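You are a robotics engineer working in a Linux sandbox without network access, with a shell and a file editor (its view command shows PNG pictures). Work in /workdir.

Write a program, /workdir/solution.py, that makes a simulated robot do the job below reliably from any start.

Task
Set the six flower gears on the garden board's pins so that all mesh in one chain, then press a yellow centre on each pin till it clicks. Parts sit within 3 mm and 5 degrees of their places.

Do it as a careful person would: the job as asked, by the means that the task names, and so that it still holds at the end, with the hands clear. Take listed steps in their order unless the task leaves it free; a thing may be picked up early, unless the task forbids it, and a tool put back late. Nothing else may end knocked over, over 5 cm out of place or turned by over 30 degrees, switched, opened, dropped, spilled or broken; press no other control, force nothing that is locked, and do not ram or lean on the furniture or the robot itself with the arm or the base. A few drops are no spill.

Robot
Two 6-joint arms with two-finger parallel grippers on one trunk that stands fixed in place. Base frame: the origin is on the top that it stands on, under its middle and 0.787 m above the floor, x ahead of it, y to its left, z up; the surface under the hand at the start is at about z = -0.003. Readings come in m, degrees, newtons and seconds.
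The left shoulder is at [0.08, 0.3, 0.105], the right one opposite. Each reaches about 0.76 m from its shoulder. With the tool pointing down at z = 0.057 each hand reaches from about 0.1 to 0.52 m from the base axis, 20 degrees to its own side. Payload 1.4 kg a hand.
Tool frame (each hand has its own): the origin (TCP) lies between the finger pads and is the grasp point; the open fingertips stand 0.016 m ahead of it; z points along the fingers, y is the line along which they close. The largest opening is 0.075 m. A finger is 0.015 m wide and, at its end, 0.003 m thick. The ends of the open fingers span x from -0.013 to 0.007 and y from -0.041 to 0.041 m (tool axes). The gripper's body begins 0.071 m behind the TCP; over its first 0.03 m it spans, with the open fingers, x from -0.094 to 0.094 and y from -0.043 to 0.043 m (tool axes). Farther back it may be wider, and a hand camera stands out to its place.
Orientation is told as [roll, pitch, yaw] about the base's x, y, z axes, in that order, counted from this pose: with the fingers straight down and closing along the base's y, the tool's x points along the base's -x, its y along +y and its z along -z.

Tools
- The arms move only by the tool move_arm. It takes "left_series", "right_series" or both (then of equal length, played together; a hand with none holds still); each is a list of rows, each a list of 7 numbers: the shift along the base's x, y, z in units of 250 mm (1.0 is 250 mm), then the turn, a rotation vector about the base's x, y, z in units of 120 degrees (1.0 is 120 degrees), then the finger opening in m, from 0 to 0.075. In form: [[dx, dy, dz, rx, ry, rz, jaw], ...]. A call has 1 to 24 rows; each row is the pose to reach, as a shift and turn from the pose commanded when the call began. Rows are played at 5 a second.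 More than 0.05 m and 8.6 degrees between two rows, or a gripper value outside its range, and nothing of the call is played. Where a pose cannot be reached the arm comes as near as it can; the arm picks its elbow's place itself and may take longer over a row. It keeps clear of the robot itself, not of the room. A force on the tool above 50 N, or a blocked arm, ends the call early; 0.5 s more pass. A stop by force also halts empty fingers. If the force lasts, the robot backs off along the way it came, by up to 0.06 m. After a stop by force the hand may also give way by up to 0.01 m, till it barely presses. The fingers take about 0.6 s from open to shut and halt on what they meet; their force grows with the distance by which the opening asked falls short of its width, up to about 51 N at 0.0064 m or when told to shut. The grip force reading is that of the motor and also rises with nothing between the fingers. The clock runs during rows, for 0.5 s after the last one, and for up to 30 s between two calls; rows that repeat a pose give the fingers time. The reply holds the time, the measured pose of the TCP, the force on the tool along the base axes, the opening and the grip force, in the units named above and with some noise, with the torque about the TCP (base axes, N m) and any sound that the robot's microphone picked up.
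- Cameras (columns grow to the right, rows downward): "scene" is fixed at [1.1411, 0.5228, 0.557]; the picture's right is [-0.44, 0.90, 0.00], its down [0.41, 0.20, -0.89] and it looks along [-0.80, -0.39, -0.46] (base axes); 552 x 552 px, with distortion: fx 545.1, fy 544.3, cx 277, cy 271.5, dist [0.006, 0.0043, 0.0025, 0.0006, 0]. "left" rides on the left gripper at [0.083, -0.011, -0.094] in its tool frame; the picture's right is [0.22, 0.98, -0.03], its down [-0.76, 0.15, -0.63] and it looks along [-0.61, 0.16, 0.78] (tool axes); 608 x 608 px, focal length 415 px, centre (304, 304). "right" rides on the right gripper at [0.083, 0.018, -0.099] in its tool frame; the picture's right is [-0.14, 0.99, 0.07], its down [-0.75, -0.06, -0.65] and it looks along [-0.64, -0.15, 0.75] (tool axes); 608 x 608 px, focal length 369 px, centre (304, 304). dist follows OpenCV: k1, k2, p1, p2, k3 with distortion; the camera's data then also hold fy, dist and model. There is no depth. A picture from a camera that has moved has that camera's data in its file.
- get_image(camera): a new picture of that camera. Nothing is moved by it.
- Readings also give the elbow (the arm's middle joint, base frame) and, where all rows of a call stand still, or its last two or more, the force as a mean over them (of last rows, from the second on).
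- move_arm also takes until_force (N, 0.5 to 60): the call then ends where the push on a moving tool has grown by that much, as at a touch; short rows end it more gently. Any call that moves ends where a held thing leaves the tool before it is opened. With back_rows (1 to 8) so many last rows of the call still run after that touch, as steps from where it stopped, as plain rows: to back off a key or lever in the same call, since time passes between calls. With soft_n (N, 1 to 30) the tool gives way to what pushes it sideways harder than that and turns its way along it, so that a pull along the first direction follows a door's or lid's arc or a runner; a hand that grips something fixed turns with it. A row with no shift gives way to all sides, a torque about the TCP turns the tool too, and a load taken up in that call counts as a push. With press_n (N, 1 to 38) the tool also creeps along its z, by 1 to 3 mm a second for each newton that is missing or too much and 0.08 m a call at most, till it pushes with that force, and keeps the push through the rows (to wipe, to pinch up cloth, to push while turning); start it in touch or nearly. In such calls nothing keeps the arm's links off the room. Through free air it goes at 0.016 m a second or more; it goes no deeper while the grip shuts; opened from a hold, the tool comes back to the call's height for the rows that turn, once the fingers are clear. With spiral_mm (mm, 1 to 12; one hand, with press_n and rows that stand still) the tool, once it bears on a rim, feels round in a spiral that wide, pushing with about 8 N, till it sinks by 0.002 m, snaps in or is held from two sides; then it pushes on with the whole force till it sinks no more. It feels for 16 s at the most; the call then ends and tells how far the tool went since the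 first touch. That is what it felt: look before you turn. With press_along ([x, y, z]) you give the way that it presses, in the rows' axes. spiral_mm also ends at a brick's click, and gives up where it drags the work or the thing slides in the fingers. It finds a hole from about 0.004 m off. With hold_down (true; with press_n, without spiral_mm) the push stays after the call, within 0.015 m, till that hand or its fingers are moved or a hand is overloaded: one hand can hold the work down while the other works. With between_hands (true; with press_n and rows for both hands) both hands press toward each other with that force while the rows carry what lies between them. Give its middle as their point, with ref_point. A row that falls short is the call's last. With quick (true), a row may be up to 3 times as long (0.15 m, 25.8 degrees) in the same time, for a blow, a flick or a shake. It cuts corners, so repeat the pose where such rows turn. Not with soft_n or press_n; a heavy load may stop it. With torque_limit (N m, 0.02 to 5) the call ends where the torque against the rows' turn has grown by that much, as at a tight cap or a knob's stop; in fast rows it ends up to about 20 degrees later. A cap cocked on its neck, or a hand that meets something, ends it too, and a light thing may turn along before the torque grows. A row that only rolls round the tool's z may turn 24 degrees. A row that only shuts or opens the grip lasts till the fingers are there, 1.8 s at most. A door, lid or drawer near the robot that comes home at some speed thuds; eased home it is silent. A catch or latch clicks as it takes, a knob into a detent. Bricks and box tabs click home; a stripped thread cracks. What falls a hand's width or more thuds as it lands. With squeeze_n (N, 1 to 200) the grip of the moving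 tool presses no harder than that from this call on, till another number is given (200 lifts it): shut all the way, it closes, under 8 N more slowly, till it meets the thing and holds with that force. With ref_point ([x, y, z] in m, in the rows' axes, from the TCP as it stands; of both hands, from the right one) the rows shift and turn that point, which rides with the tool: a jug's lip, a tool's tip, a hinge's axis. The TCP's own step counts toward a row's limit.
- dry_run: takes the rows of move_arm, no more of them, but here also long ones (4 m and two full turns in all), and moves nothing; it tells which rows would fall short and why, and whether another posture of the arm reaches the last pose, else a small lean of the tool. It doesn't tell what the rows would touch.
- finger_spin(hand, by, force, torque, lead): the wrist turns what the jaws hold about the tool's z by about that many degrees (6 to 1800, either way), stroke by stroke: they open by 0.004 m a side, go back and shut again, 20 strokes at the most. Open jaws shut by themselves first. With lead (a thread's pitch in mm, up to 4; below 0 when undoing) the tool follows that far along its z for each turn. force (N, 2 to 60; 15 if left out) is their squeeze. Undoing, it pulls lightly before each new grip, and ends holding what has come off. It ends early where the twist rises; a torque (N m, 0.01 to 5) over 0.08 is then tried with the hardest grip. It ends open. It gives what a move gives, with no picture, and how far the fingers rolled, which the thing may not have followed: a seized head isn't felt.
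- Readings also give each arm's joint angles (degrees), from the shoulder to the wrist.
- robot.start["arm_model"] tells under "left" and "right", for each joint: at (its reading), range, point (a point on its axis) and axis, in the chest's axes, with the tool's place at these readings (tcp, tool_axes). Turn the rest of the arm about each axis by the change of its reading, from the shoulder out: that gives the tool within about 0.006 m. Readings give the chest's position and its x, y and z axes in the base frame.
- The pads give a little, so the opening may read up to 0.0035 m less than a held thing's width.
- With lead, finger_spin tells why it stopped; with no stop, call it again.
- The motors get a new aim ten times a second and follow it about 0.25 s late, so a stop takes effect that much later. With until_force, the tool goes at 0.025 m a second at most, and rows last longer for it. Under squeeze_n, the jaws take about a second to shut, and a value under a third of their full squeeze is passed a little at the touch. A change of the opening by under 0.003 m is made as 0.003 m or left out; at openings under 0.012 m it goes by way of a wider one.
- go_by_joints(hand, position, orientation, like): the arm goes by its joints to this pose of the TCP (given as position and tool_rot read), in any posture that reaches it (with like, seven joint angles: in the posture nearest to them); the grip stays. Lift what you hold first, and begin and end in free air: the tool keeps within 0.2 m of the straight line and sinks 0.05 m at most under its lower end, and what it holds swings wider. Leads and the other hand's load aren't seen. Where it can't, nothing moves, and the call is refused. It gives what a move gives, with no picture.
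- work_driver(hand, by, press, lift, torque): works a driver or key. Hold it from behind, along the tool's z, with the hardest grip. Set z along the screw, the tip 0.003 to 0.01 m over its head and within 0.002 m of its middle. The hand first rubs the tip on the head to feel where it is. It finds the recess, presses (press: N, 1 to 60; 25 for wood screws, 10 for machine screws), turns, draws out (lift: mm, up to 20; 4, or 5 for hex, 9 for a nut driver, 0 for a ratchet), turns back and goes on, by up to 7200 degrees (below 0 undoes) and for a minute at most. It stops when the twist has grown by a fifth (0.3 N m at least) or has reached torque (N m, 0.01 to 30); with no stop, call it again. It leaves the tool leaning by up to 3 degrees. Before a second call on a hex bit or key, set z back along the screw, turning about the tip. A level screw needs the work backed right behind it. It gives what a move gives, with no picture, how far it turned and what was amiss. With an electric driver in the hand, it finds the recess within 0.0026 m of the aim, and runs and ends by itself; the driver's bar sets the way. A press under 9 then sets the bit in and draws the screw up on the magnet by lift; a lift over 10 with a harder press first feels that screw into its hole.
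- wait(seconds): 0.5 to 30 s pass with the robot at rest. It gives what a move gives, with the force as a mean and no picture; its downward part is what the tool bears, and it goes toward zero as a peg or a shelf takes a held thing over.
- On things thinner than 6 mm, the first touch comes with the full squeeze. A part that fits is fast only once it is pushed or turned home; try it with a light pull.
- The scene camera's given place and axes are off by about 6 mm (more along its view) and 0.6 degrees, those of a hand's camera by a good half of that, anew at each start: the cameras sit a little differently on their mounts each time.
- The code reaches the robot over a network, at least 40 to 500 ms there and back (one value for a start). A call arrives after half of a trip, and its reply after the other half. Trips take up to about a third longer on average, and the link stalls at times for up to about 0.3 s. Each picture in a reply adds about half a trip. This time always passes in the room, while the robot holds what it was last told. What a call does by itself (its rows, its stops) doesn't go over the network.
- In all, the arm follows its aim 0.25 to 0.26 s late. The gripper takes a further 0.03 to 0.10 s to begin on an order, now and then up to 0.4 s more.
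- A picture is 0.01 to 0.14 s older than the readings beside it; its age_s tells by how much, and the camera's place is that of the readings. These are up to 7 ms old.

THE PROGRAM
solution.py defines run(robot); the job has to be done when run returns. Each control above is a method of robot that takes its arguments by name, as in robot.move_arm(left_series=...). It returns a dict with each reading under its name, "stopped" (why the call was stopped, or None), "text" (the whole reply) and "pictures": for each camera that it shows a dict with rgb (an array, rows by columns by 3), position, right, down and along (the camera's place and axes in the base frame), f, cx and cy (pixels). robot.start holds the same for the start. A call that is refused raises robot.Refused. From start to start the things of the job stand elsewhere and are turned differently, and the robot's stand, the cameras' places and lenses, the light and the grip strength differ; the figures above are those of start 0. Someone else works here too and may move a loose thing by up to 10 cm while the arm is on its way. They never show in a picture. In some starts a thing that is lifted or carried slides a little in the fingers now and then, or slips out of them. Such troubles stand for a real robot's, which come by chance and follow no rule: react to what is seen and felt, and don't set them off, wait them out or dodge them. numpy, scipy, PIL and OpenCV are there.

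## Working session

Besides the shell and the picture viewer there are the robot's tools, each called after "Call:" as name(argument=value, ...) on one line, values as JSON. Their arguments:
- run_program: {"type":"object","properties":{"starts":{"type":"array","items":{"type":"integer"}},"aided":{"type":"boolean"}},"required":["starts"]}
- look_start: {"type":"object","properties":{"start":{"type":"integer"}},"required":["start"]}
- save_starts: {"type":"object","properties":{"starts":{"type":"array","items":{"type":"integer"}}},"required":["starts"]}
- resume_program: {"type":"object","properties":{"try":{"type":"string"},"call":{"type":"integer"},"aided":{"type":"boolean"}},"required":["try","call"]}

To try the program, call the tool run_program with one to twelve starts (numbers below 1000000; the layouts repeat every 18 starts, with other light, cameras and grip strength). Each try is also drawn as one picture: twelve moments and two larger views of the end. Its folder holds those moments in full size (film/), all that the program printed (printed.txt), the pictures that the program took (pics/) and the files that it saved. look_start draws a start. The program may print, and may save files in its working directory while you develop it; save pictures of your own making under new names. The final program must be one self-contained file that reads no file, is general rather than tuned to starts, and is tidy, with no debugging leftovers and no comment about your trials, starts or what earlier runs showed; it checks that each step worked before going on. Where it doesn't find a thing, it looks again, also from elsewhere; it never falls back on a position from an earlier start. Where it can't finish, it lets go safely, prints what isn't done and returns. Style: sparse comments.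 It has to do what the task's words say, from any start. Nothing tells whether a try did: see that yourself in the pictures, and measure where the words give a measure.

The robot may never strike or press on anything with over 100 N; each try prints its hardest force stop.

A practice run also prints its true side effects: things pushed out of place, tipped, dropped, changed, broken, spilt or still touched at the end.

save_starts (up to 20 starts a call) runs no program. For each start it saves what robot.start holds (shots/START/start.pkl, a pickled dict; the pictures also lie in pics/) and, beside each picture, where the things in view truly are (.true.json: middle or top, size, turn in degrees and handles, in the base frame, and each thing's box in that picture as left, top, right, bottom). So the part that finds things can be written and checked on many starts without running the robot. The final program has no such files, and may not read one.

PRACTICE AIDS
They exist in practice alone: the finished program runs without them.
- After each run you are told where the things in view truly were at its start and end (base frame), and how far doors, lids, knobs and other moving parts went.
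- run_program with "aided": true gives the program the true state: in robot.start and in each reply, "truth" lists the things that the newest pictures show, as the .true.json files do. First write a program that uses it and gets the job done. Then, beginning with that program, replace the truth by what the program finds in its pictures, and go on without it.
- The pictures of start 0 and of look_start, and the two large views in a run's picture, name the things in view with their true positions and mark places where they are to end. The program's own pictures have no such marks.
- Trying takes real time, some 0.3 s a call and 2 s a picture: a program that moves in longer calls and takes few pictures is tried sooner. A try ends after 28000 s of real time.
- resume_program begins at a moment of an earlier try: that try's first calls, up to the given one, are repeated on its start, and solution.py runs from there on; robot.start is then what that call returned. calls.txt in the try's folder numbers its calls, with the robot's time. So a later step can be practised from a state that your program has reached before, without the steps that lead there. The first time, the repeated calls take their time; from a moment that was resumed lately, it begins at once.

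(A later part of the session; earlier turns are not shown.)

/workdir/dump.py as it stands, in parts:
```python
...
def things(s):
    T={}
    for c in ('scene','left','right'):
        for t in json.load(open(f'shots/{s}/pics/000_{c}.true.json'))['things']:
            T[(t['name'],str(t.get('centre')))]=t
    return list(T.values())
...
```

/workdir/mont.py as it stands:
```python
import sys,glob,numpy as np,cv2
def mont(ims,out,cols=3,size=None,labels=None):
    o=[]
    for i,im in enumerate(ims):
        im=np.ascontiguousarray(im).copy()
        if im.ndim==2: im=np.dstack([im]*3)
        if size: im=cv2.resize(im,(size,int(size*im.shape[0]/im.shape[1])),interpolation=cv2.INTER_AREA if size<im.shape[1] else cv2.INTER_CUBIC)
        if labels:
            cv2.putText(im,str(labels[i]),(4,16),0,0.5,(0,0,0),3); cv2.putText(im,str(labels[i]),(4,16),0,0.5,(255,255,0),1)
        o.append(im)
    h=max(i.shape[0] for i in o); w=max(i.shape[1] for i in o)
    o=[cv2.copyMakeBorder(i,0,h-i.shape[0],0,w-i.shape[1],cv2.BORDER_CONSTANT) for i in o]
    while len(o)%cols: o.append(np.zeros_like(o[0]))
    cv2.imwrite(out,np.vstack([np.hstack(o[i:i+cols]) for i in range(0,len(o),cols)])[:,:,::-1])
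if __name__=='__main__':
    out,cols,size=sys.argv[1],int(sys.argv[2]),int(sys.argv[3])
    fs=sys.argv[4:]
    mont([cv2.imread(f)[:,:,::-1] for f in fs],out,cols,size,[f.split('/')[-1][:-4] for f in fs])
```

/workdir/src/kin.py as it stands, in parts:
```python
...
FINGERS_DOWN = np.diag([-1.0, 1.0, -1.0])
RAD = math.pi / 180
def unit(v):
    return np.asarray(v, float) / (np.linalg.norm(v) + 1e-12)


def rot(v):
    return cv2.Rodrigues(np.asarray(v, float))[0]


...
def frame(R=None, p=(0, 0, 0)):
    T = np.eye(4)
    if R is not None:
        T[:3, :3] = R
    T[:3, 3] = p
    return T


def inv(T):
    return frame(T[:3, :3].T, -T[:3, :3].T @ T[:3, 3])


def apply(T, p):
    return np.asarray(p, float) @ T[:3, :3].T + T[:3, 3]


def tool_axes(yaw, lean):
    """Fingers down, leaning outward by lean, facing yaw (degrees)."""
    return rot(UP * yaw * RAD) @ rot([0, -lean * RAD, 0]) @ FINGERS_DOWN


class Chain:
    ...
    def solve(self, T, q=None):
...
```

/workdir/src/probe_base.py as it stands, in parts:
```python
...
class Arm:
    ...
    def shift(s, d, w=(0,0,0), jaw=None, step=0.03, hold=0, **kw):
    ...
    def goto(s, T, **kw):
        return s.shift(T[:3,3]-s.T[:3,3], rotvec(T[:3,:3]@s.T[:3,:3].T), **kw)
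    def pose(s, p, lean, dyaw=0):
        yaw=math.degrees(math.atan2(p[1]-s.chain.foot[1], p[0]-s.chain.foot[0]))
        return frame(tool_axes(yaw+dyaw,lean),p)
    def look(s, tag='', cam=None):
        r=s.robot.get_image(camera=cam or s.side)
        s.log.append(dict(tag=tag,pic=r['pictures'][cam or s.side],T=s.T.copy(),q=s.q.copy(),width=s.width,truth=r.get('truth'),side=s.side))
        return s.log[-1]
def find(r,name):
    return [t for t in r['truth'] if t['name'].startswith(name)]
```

View /workdir/v/a.png

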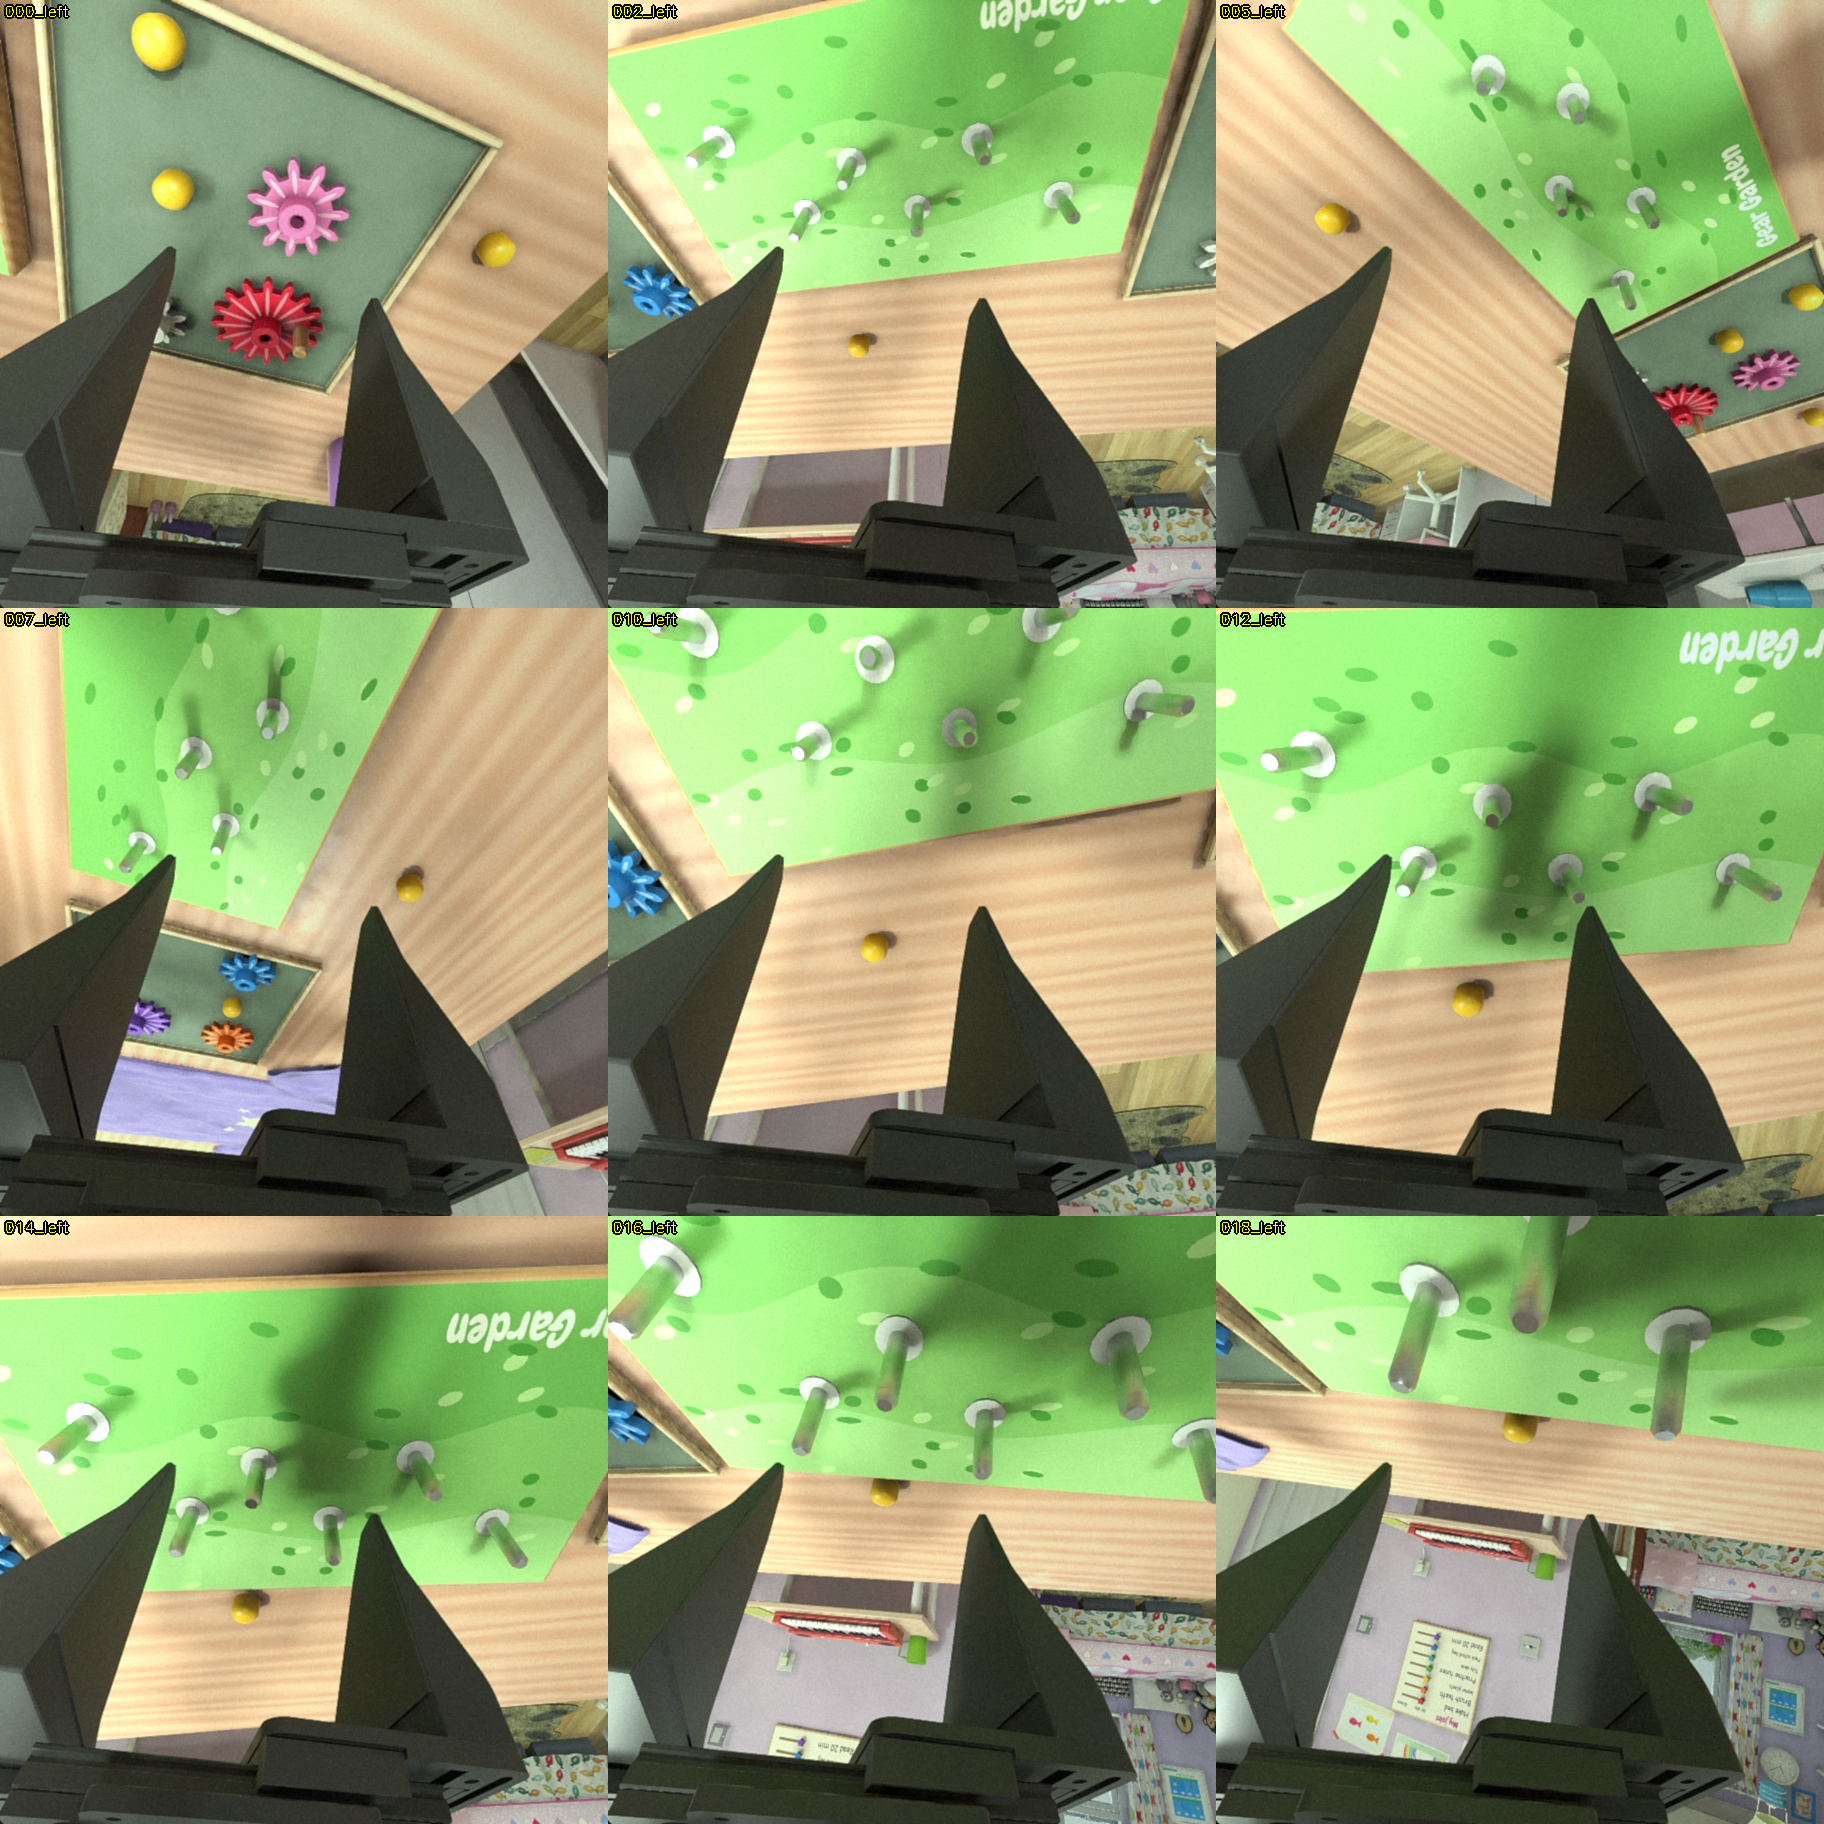

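```bash
cd /workdir && python3 -c "
import pickle,numpy as np
L=pickle.load(open('runs/005_start2/log.pkl','rb'))
for l in L[:8]:
    print(l['tag'],np.round(l['T'][:3,3],3),[(t['centre'],t['yaw']) for t in l['truth'] if t['name']=='garden board'])
from mont import mont
mont([l['pic']['rgb'][:420] for l in L[8:17]],'v/a.png',3,608,[l['tag'] for l in L[8:17]])
mont([l['pic']['rgb'] for l in L[17:]],'v/b.png',3,500,[l['tag'] for l in L[17:]])
"
```

```text
b [0.248 0.194 0.159] [([0.25, 0.193, 0.026], -92.0)]
b [0.293 0.166 0.161] [([0.25, 0.193, 0.026], -92.0)]
b [0.298 0.169 0.158] [([0.25, 0.193, 0.026], -92.0)]
b [0.315 0.154 0.132] [([0.25, 0.193, 0.026], -92.0)]
b [0.32  0.152 0.092] [([0.31, 0.185, 0.026], -99.0)]
b [0.287 0.172 0.086] [([0.31, 0.185, 0.026], -99.0)]
b [0.319 0.156 0.092] [([0.31, 0.185, 0.026], -99.0)]
b [0.354 0.135 0.088] [([0.31, 0.185, 0.026], -99.0)]
```

View /workdir/v/a.png

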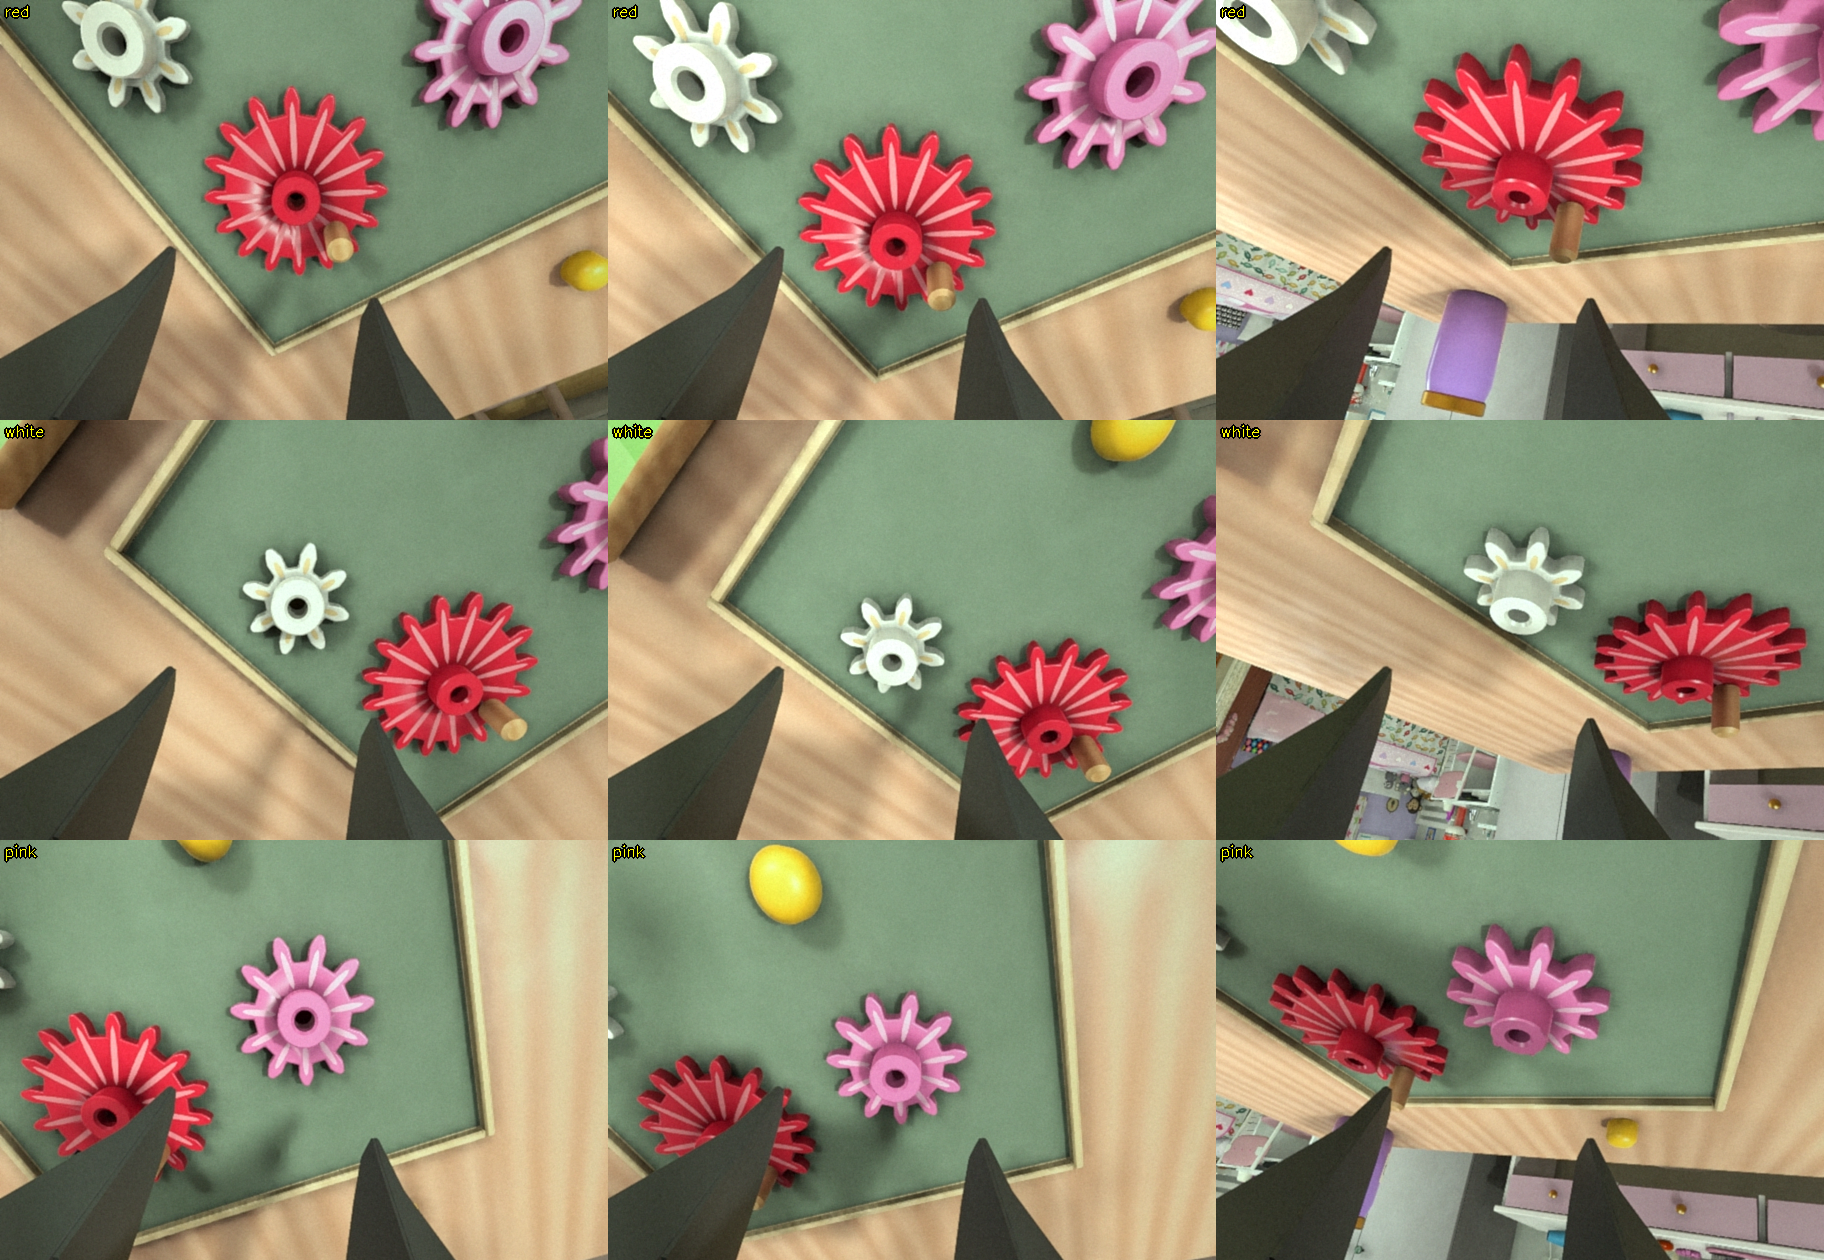

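View /workdir/v/b.png

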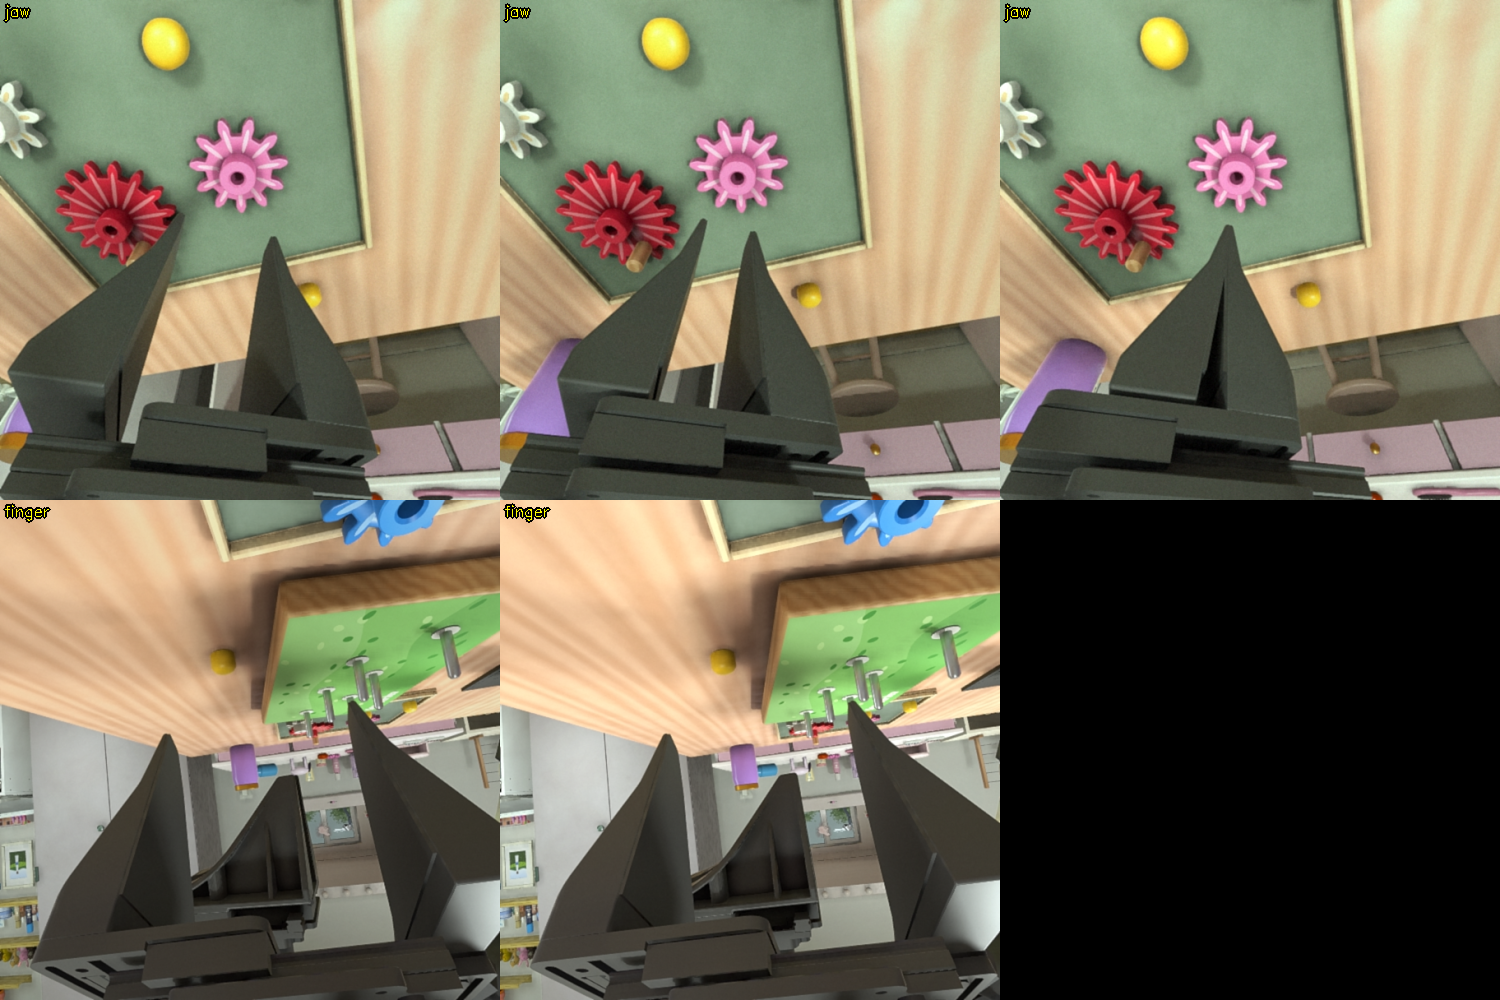

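Call:
save_starts(starts=[36,37,38,39,40,41,42,43,44,45,46,47,48,49,52,53,54,55,56,57])

```text
shots/36: start.pkl, pics/000_scene.true.json, pics/000_right.true.json, pics/000_left.true.json
shots/37: start.pkl, pics/000_scene.true.json, pics/000_right.true.json, pics/000_left.true.json
shots/38: start.pkl, pics/000_scene.true.json, pics/000_right.true.json, pics/000_left.true.json
shots/39: start.pkl, pics/000_scene.true.json, pics/000_right.true.json, pics/000_left.true.json
shots/40: start.pkl, pics/000_scene.true.json, pics/000_right.true.json, pics/000_left.true.json
shots/41: start.pkl, pics/000_scene.true.json, pics/000_right.true.json, pics/000_left.true.json
shots/42: start.pkl, pics/000_scene.true.json, pics/000_right.true.json, pics/000_left.true.json
shots/43: start.pkl, pics/000_scene.true.json, pics/000_right.true.json, pics/000_left.true.json
shots/44: start.pkl, pics/000_scene.true.json, pics/000_right.true.json, pics/000_left.true.json
shots/45: start.pkl, pics/000_scene.true.json, pics/000_right.true.json, pics/000_left.true.json
shots/46: start.pkl, pics/000_scene.true.json, pics/000_right.true.json, pics/000_left.true.json
shots/47: start.pkl, pics/000_scene.true.json, pics/000_right.true.json, pics/000_left.true.json
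shots/48: start.pkl, pics/000_scene.true.json, pics/000_right.true.json, pics/000_left.true.json
shots/49: start.pkl, pics/000_scene.true.json, pics/000_right.true.json, pics/000_left.true.json
shots/52: start.pkl, pics/000_scene.true.json, pics/000_right.true.json, pics/000_left.true.json
shots/53: start.pkl, pics/000_scene.true.json, pics/000_right.true.json, pics/000_left.true.json
shots/54: start.pkl, pics/000_scene.true.json, pics/000_right.true.json, pics/000_left.true.json
shots/55: start.pkl, pics/000_scene.true.json, pics/000_right.true.json, pics/000_left.true.json
shots/56: start.pkl, pics/000_scene.true.json, pics/000_right.true.json, pics/000_left.true.json
shots/57: start.pkl, pics/000_scene.true.json, pics/000_right.true.json, pics/000_left.true.json
```

Call:
save_starts(starts=[58,59,60,61,62,63,64,65,66,67,68,69,70,71,72,73,74,75,76,77])

```text
shots/58: start.pkl, pics/000_scene.true.json, pics/000_right.true.json, pics/000_left.true.json
shots/59: start.pkl, pics/000_scene.true.json, pics/000_right.true.json, pics/000_left.true.json
shots/60: start.pkl, pics/000_scene.true.json, pics/000_right.true.json, pics/000_left.true.json
shots/61: start.pkl, pics/000_scene.true.json, pics/000_right.true.json, pics/000_left.true.json
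shots/62: start.pkl, pics/000_scene.true.json, pics/000_right.true.json, pics/000_left.true.json
shots/63: start.pkl, pics/000_scene.true.json, pics/000_right.true.json, pics/000_left.true.json
shots/64: start.pkl, pics/000_scene.true.json, pics/000_right.true.json, pics/000_left.true.json
shots/65: start.pkl, pics/000_scene.true.json, pics/000_right.true.json, pics/000_left.true.json
shots/66: start.pkl, pics/000_scene.true.json, pics/000_right.true.json, pics/000_left.true.json
shots/67: start.pkl, pics/000_scene.true.json, pics/000_right.true.json, pics/000_left.true.json
shots/68: start.pkl, pics/000_scene.true.json, pics/000_right.true.json, pics/000_left.true.json
shots/69: start.pkl, pics/000_scene.true.json, pics/000_right.true.json, pics/000_left.true.json
shots/70: start.pkl, pics/000_scene.true.json, pics/000_right.true.json, pics/000_left.true.json
shots/71: start.pkl, pics/000_scene.true.json, pics/000_right.true.json, pics/000_left.true.json
shots/72: start.pkl, pics/000_scene.true.json, pics/000_right.true.json, pics/000_left.true.json
shots/73: start.pkl, pics/000_scene.true.json, pics/000_right.true.json, pics/000_left.true.json
shots/74: start.pkl, pics/000_scene.true.json, pics/000_right.true.json, pics/000_left.true.json
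shots/75: start.pkl, pics/000_scene.true.json, pics/000_right.true.json, pics/000_left.true.json
shots/76: start.pkl, pics/000_scene.true.json, pics/000_right.true.json, pics/000_left.true.json
shots/77: start.pkl, pics/000_scene.true.json, pics/000_right.true.json, pics/000_left.true.json
```

Call:
save_starts(starts=[78,79,80,81,82,83,84,85,86,87,88,89,90,91,92,93,94,95,96,97])

```text
shots/78: start.pkl, pics/000_scene.true.json, pics/000_right.true.json, pics/000_left.true.json
shots/79: start.pkl, pics/000_scene.true.json, pics/000_right.true.json, pics/000_left.true.json
shots/80: start.pkl, pics/000_scene.true.json, pics/000_right.true.json, pics/000_left.true.json
shots/81: start.pkl, pics/000_scene.true.json, pics/000_right.true.json, pics/000_left.true.json
shots/82: start.pkl, pics/000_scene.true.json, pics/000_right.true.json, pics/000_left.true.json
shots/83: start.pkl, pics/000_scene.true.json, pics/000_right.true.json, pics/000_left.true.json
shots/84: start.pkl, pics/000_scene.true.json, pics/000_right.true.json, pics/000_left.true.json
shots/85: start.pkl, pics/000_scene.true.json, pics/000_right.true.json, pics/000_left.true.json
shots/86: start.pkl, pics/000_scene.true.json, pics/000_right.true.json, pics/000_left.true.json
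shots/87: start.pkl, pics/000_scene.true.json, pics/000_right.true.json, pics/000_left.true.json
shots/88: start.pkl, pics/000_scene.true.json, pics/000_right.true.json, pics/000_left.true.json
shots/89: start.pkl, pics/000_scene.true.json, pics/000_right.true.json, pics/000_left.true.json
shots/90: start.pkl, pics/000_scene.true.json, pics/000_right.true.json, pics/000_left.true.json
shots/91: start.pkl, pics/000_scene.true.json, pics/000_right.true.json, pics/000_left.true.json
shots/92: start.pkl, pics/000_scene.true.json, pics/000_right.true.json, pics/000_left.true.json
shots/93: start.pkl, pics/000_scene.true.json, pics/000_right.true.json, pics/000_left.true.json
shots/94: start.pkl, pics/000_scene.true.json, pics/000_right.true.json, pics/000_left.true.json
shots/95: start.pkl, pics/000_scene.true.json, pics/000_right.true.json, pics/000_left.true.json
shots/96: start.pkl, pics/000_scene.true.json, pics/000_right.true.json, pics/000_left.true.json
shots/97: start.pkl, pics/000_scene.true.json, pics/000_right.true.json, pics/000_left.true.json
```

```bash
cd /workdir && python3 -c "
from dump import *
import cv2
for s in range(98):
    T=things(s)
    work=[t for t in T if t['name'] in('garden board','activity tray','flower centre') or 'gear' in t['name']]
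    o=[]
    for t in T:
        if t in work or 'pyjama' in t['name']: continue
        c=np.array(t['centre'][:2]); best=9
        for w in work:
            a=np.radians(w['yaw']); R=np.array([[np.cos(a),np.sin(a)],[-np.sin(a),np.cos(a)]])
            d=np.linalg.norm(np.maximum(np.abs(R@(c-w['centre'][:2]))-np.array(w['size'][:2])/2,0))
            if d<best: best,bn=d,w['name'][:4]
        o.append(f\"{t['name']}({c[0]:.2f},{c[1]:.2f}) {t.get('size',[0])[0]}x{t.get('size',[0])[-1]} d={best:.2f}{bn}\")
    if o: print(s,'; '.join(o))
"
```

```text
0 sequins tin(0.26,0.57) 0.066x0.114 d=0.13acti
1 toothpaste tube(0.20,0.15) 0.043x0.14 d=0.13gard
3 seeds tin(0.07,0.50) 0.066x0.114 d=0.12acti
4 model tower(0.64,0.43) 0.044x0.17 d=0.11acti
7 seeds tin(0.56,0.40) 0.066x0.114 d=0.17acti
8 shampoo bottle(0.22,0.12) 0.052x0.17 d=0.08gard
11 paint bottle(0.59,-0.12) 0.044x0.15 d=0.08blue
16 seeds tin(0.51,0.40) 0.066x0.114 d=0.13acti
18 sequins tin(0.26,0.57) 0.066x0.114 d=0.13acti
19 toothpaste tube(0.20,0.15) 0.043x0.14 d=0.13gard
21 seeds tin(0.07,0.50) 0.066x0.114 d=0.12acti
22 model tower(0.64,0.43) 0.044x0.17 d=0.11acti
25 seeds tin(0.56,0.40) 0.066x0.114 d=0.17acti
26 shampoo bottle(0.22,0.12) 0.052x0.17 d=0.08gard
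29 seeds tin(0.59,0.25) 0.066x0.114 d=0.12gard
34 seeds tin(0.51,0.40) 0.066x0.114 d=0.13acti
36 sequins tin(0.26,0.57) 0.066x0.114 d=0.13acti
37 toothpaste tube(0.20,0.15) 0.043x0.14 d=0.13gard
39 seeds tin(0.07,0.50) 0.066x0.114 d=0.12acti
40 model tower(0.64,0.43) 0.044x0.17 d=0.11acti
43 seeds tin(0.56,0.40) 0.066x0.114 d=0.17acti
44 shampoo bottle(0.22,0.12) 0.052x0.17 d=0.08gard
47 seeds tin(0.59,0.25) 0.066x0.114 d=0.12gard
52 seeds tin(0.51,0.40) 0.066x0.114 d=0.13acti
55 toothpaste tube(0.20,0.15) 0.043x0.14 d=0.13gard
58 model tower(0.64,0.43) 0.044x0.17 d=0.11acti
61 seeds tin(0.56,0.40) 0.066x0.114 d=0.17acti
62 shampoo bottle(0.22,0.12) 0.052x0.17 d=0.08gard
65 seeds tin(0.59,0.25) 0.066x0.114 d=0.12gard
70 seeds tin(0.51,0.40) 0.066x0.114 d=0.13acti
72 sequins tin(0.26,0.57) 0.066x0.114 d=0.13acti
73 toothpaste tube(0.20,0.15) 0.043x0.14 d=0.13gard
75 seeds tin(0.07,0.50) 0.066x0.114 d=0.12acti
76 model tower(0.64,0.43) 0.044x0.17 d=0.11acti
79 seeds tin(0.56,0.40) 0.066x0.114 d=0.17acti
80 shampoo bottle(0.22,0.12) 0.052x0.17 d=0.08gard
83 seeds tin(0.59,0.25) 0.066x0.114 d=0.12gard
88 sequins tin(0.22,-0.49) 0.066x0.114 d=0.11acti
90 sequins tin(0.26,0.57) 0.066x0.114 d=0.13acti
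91 toothpaste tube(0.20,0.15) 0.043x0.14 d=0.13gard
93 seeds tin(0.07,0.50) 0.066x0.114 d=0.12acti
94 model tower(0.64,0.43) 0.044x0.17 d=0.11acti
97 seeds tin(0.56,0.40) 0.066x0.114 d=0.17acti
```

```bash
cd /workdir && cat > t2.py <<'E'
import sys; sys.path.insert(0,'src')
from kin import *
from mont import mont
import pickle
def load(s,c):
    d=pickle.load(open(f'shots/{s}/start.pkl','rb'))
    p=d['pictures'][c]
    T=frame(Rotation.from_euler('xyz',d[c+'_tool_rot'],degrees=True).as_matrix()@FINGERS_DOWN,d[c+'_position'])
    C=frame(np.array([p['right'],p['down'],p['along']]).T,p['position'])
    return p,inv(T)@C,d[c+'_width']
def samp(p,M,P):
    Q=apply(inv(M),P); u=p['f']*Q[...,0]/Q[...,2]+p['cx']-.5; v=p['f']*Q[...,1]/Q[...,2]+p['cy']-.5
    return cv2.remap(p['rgb'],u.astype('f'),v.astype('f'),cv2.INTER_LINEAR)
if __name__=='__main__':
    ims=[]
    for s,c in ((0,'left'),(0,'right'),(4,'left'),(6,'right')):
        p,M,w=load(s,c)
        for sg in (-1,1):
            Q=apply(inv(M),[0,sg*w/2,0.008]); u,v=(p['f']*Q[:2]/Q[2]+304).astype(int)
            im=cv2.resize(p['rgb'][v-40:v+40,u-40:u+40],(400,400),interpolation=cv2.INTER_CUBIC)
            im=(255*(im/255.)**0.6).astype('uint8')
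            for P in ([0,sg*w/2,0],[0,sg*w/2,0.016]):
                Q=apply(inv(M),P); a=(p['f']*Q[:2]/Q[2]+304-[u-40,v-40])*5
                cv2.circle(im,tuple(a.astype(int)),3,(255,0,0),-1)
            ims.append(im)
    x,z=np.meshgrid(np.linspace(-0.04,0.02,400),np.linspace(-0.035,0.025,400))
    for c,sg in (('left',1),('right',-1)):
        acc=[]
        for s in range(98):
            p,M,w=load(s,c); acc.append(samp(p,M,np.dstack([x,x*0+sg*w/2,z])))
        im=np.median(acc,0); im=(255*(im/255.)**0.6).astype('uint8')
        for g in np.arange(-0.04,0.03,0.01):
            a=int((g+0.04)/0.06*399); cv2.line(im,(a,0),(a,400),(255,0,0) if abs(g)<1e-6 else (0,0,255),1)
            a=int((g+0.035)/0.06*399); cv2.line(im,(0,a),(400,a),(255,0,0) if abs(g)<1e-6 else (0,0,255),1)
        ims.append(im)
    L=pickle.load(open('runs/005_start2/log.pkl','rb'))
    im=cv2.resize(L[-1]['pic']['rgb'][320:520,220:420],(400,400),interpolation=cv2.INTER_CUBIC)
    ims.append((255*(im/255.)**0.6).astype('uint8'))
    d=pickle.load(open(f'shots/13/start.pkl','rb'))
    im=cv2.resize(d['pictures']['scene']['rgb'][0:310,0:310],(400,400),interpolation=cv2.INTER_CUBIC)
    ims.append((255*(im/255.)**0.6).astype('uint8'))
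    mont(ims,'v/a.png',4)
E
python3 t2.py
```

```text
(no output)
```

View /workdir/v/a.png

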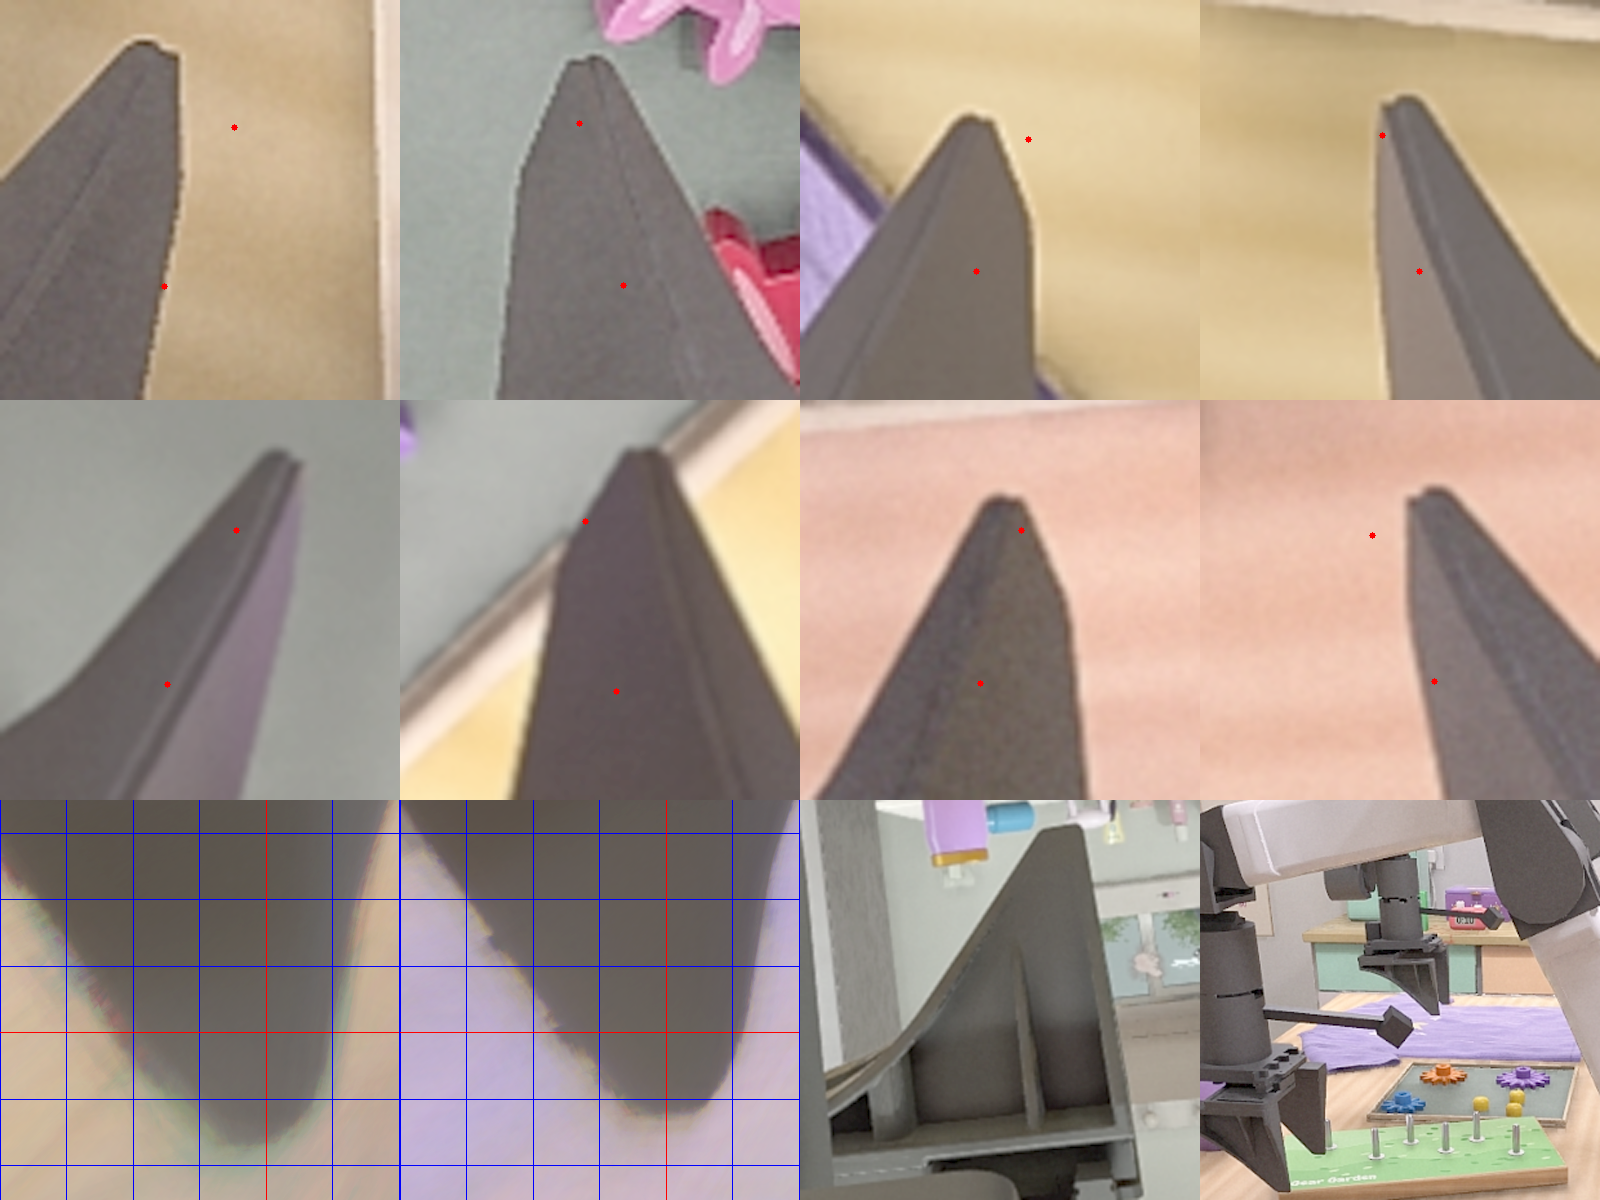

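```bash
cd /workdir && cat > t3.py <<'E'
from t2 import *
from scipy.optimize import least_squares
from scipy.sparse import lil_matrix
def poly(x):
    return np.array([[x[0],x[1],-0.015],[x[2],0,0.016+x[3]],[x[4],0,0.016-x[3]],[x[4],0.0025,x[5]],[x[6],x[7],-0.004]])
x=np.array([-0.025,0,-0.004,0,0.004,0.016,0.005,0.008])
SEG=[(0,np.linspace(.05,.92,14)),(1,np.linspace(.15,.85,6)),(2,np.linspace(.25,.8,4)),(3,np.linspace(.15,.95,12))]
def pts(x,w,sg):
    V=poly(x)+[0,w/2,0]; V=V*[1,sg,1]
    P=np.vstack([V[i]+t[:,None]*(V[i+1]-V[i]) for i,t in SEG]); D=np.vstack([np.tile(unit(V[i+1]-V[i]),(len(t),1)) for i,t in SEG])
    return P,D*sg
def proj(p,M,P):
    Q=apply(inv(M),P); return p['f']*Q[:,:2]/Q[:,2:]+303.5
def geom(p,M,x,w,sg):
    P,D=pts(x,w,sg); u=proj(p,M,P); t=proj(p,M,P+D*1e-4)-u; t/=np.linalg.norm(t,axis=1)[:,None]
    return u,np.c_[t[:,1],-t[:,0]]
def S(g,u): return cv2.remap(g,u[...,0].astype('f'),u[...,1].astype('f'),cv2.INTER_LINEAR,borderMode=cv2.BORDER_REPLICATE)
data=[]
for s in range(98):
  for c in ('left','right'):
    p,M,w=load(s,c); g=cv2.GaussianBlur(p['rgb'].astype('f').mean(2),(0,0),0.7)
    data.append([p,M,w,g,np.zeros(6),c])
def MM(M,d): return frame(M[:3,:3]@rot(d[3:]),M[:3,3]+d[:3])
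for it in range(4):
    obs=[]
    for D in data:
        p,M,w,g,d,c=D
        o=[]
        for sg in (1,-1):
            u,n=geom(p,MM(M,d),x,w,sg)
            if it<2:
                sh=np.stack(np.meshgrid(np.arange(-24,25),np.arange(-24,25)),-1).reshape(-1,1,2)
                lg=np.log(g+20)
                sc=np.minimum(S(lg,u+sh+2*n)-S(lg,u+sh-2*n),0.6).sum(1); u=u+sh[sc.argmax()]
            k=np.arange(-6,6.1,.25) if it<2 else np.arange(-3,3.1,.125)
            q=u[:,None]+k[None,:,None]*n[:,None]
            e=S(g,q+n[:,None]*.7)-S(g,q-n[:,None]*.7)
            e=np.maximum(e-e.max(1,keepdims=True)*.6,0)+1e-9
            o.append((u+((e*k).sum(1)/e.sum(1))[:,None]*n,n))
        obs.append(o)
    def res1(x,d,D,o):
        return np.r_[np.concatenate([((proj(D[0],MM(D[1],d),pts(x,D[2],sg)[0])-a)*n).sum(1) for sg,(a,n) in zip((1,-1),o)])/0.5,d[:3]/0.004,d[3:]/0.006]
    for gn in range(4):
        H=np.eye(8)/0.01**2; b=np.zeros(8); st=[]; allr=[]
        for D,o in zip(data,obs):
            r=res1(x,D[4],D,o); allr.append(r[:-6])
            Jx=np.array([(res1(x+e*1e-6,D[4],D,o)-r)/1e-6 for e in np.eye(8)]).T
            Jd=np.array([(res1(x,D[4]+e*1e-6,D,o)-r)/1e-6 for e in np.eye(6)]).T
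            wt=1/np.sqrt(1+r**2/(4 if it<2 else 1)); wt[-6:]=1
            r=r*wt; Jx*=wt[:,None]; Jd*=wt[:,None]
            Pi=np.linalg.pinv(Jd); Pr=np.eye(len(r))-Jd@Pi
            H+=Jx.T@Pr@Jx; b-=Jx.T@Pr@r; st.append((Pi,r,Jx))
        dx=np.linalg.solve(H,b); x=x+dx
        for D,(Pi,r,Jx) in zip(data,st): D[4]=D[4]-Pi@(r+Jx@dx)
    allr=np.array(allr)*.5
    print(np.round(poly(x)*1000,2).tolist(),np.median(np.abs(allr)),np.sort(np.abs(allr).mean(1))[-4:])
print(np.round(np.median(allr,0),2))
for c in ('left','right'):
    d=np.array([D[4] for D in data if D[5]==c]); print(c,np.round(d.mean(0)*1000,2),np.round(d.std(0)*1000,2),np.abs(d).max(0))
E
time python3 t3.py
```

```text
[[-32.47, 0.42, -15.0], [-6.01, 0.0, 16.77], [4.98, 0.0, 15.23], [4.98, 2.5, 16.31], [5.5, 5.82, -4.0]] 0.2469126959265876 [1.99138698 2.72864461 2.93123755 3.2966868 ]
[[-33.55, 0.73, -15.0], [-6.65, 0.0, 16.6], [5.21, 0.0, 15.4], [5.21, 2.5, 16.08], [5.09, 6.29, -4.0]] 0.17375465020253528 [0.56569511 0.58846241 0.64258683 0.78131185]
[[-33.41, 0.74, -15.0], [-6.9, 0.0, 16.53], [5.25, 0.0, 15.47], [5.25, 2.5, 16.11], [5.09, 6.31, -4.0]] 0.16182791329335638 [0.36464065 0.36740953 0.36869499 0.41163791]
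[[-33.43, 0.75, -15.0], [-6.98, 0.0, 16.51], [5.25, 0.0, 15.49], [5.25, 2.5, 16.12], [5.09, 6.32, -4.0]] 0.1624540284562338 [0.34557691 0.36318094 0.36364149 0.39934381]
[ 0.46  0.31  0.18  0.04 -0.09 -0.24 -0.39 -0.53 -0.49 -0.3  -0.09  0.14
  0.33  0.54  0.25  0.04 -0.08 -0.2  -0.33 -0.42  0.54  0.14 -0.12  0.09
 -0.2  -0.18 -0.14 -0.12 -0.09 -0.05 -0.04 -0.    0.03  0.06  0.09  0.1
  0.46  0.31  0.18  0.04 -0.1  -0.23 -0.38 -0.48 -0.46 -0.32 -0.07  0.18
  0.32  0.53  0.23  0.08 -0.06 -0.19 -0.3  -0.41  0.51  0.16 -0.09  0.09
 -0.16 -0.14 -0.12 -0.08 -0.08 -0.04 -0.03 -0.01  0.01  0.03  0.04  0.07]
left [ 0.39  0.69  0.32  0.06 -1.35  0.9 ] [2.96 1.97 3.34 1.7  2.47 3.13] [0.00706324 0.00598745 0.01047208 0.00540061 0.00784114 0.00872215]
right [-0.39  0.77  1.18  0.47  1.53  0.37] [2.86 2.21 3.52 1.87 2.13 3.57] [0.00751598 0.0065469  0.01005094 0.00571585 0.00630187 0.00981169]
real	0m11.781s
user	0m11.418s
sys	0m0.526s
```

```bash
cd /workdir && cat > src/probe2.py <<'E'
def run(robot):
    arms=[Arm(robot,'left'),Arm(robot,'right')]
    rng=np.random.default_rng(int(robot.start['pictures']['left']['f']*10))
    def polar(A,az,r,z,lean,roll):
        return frame(tool_axes(az,lean)@rot([0,0,-roll*RAD]),np.r_[A.chain.foot+r*np.array([math.cos(az*RAD),math.sin(az*RAD)]),z])
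    def ok(A,T):
        q=A.chain.solve(T); return q is not None and q[2]>20 and q[3]<85 and abs(q[5])<115
    for A,sg in zip(arms,(1,-1)):
        p=robot.start['pictures'][A.side]
        A.M=inv(A.T)@frame(np.array([p['right'],p['down'],p['along']]).T,p['position'])
        A.look('start')
        az=math.degrees(math.atan2(A.T[1,3]-A.chain.foot[1],A.T[0,3]-A.chain.foot[0]))
        A.goto(polar(A,az,0.33,0.3,36,0))
        A.goto(polar(A,40*sg,0.33,0.3,36,0))
    for A,sg in zip(arms,(1,-1)):
        A.goto(polar(A,70*sg,0.33,0.3,36,-110*sg))
        for az in range(110,-71,-20):
            A.goto(polar(A,az*sg,0.33,0.3,36,-110*sg)); A.look('sweep')
        A.goto(polar(A,-30*sg,0.33,0.3,36,0))
        b=np.array(find(robot.start,'garden')[0]['centre'])
        n=0
        while n<14:
            bb=find(A.log[-1],'garden')
            if bb: b=np.array(bb[0]['centre'])
            az=math.degrees(math.atan2(b[1]-A.chain.foot[1],b[0]-A.chain.foot[0]))
            Rm=tool_axes(az,rng.uniform(-10,35))@rot([0,0,rng.uniform(-80,80)*RAD*(n<8)])
            tgt=b+np.r_[rng.uniform(-.05,.05,2),0]
            P=apply(A.M,np.array([0,-0.35,1])*rng.uniform(0.17,0.32))
            T=frame(Rm,tgt-Rm@P)
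            if T[2,3]<0.105 or not ok(A,T): continue
            A.goto(T); A.look('board'); n+=1
        for k in range(8):
            A.shift(rng.normal(size=3)*0.003); A.look('step')
        A.goto(polar(A,-20*sg,0.33,0.22,20,0))
        nc=0
        for t in robot.start['truth']:
            if not('gear' in t['name'] or 'centre' in t['name']): continue
            g=np.array(t['centre'])
            if (g[1]>b[1])!=(sg>0): continue
            if 'centre' in t['name']:
                nc+=1
                if nc>2: continue
            lean=rng.uniform(0,28)
            while not ok(A,A.pose(np.r_[g[:2],0.09],lean)): lean+=2
            A.goto(A.pose(np.r_[g[:2],0.09],lean)); A.look('far '+t['name'])
            A.goto(A.pose(np.r_[g[:2],0.062],lean)); A.look('near '+t['name'])
            A.goto(A.pose(np.r_[g[:2],0.09],lean))
        A.goto(polar(A,20*sg,0.33,0.3,36,0))
        A.goto(polar(A,50*sg,0.33,0.3,36,0))
    arms[0].look('scene','scene')
    pickle.dump(dict(start=robot.start,log=arms[0].log+arms[1].log),open('log.pkl','wb'))
E
cat src/kin.py src/probe_base.py src/probe2.py > solution.py
```

```text
(no output)
```

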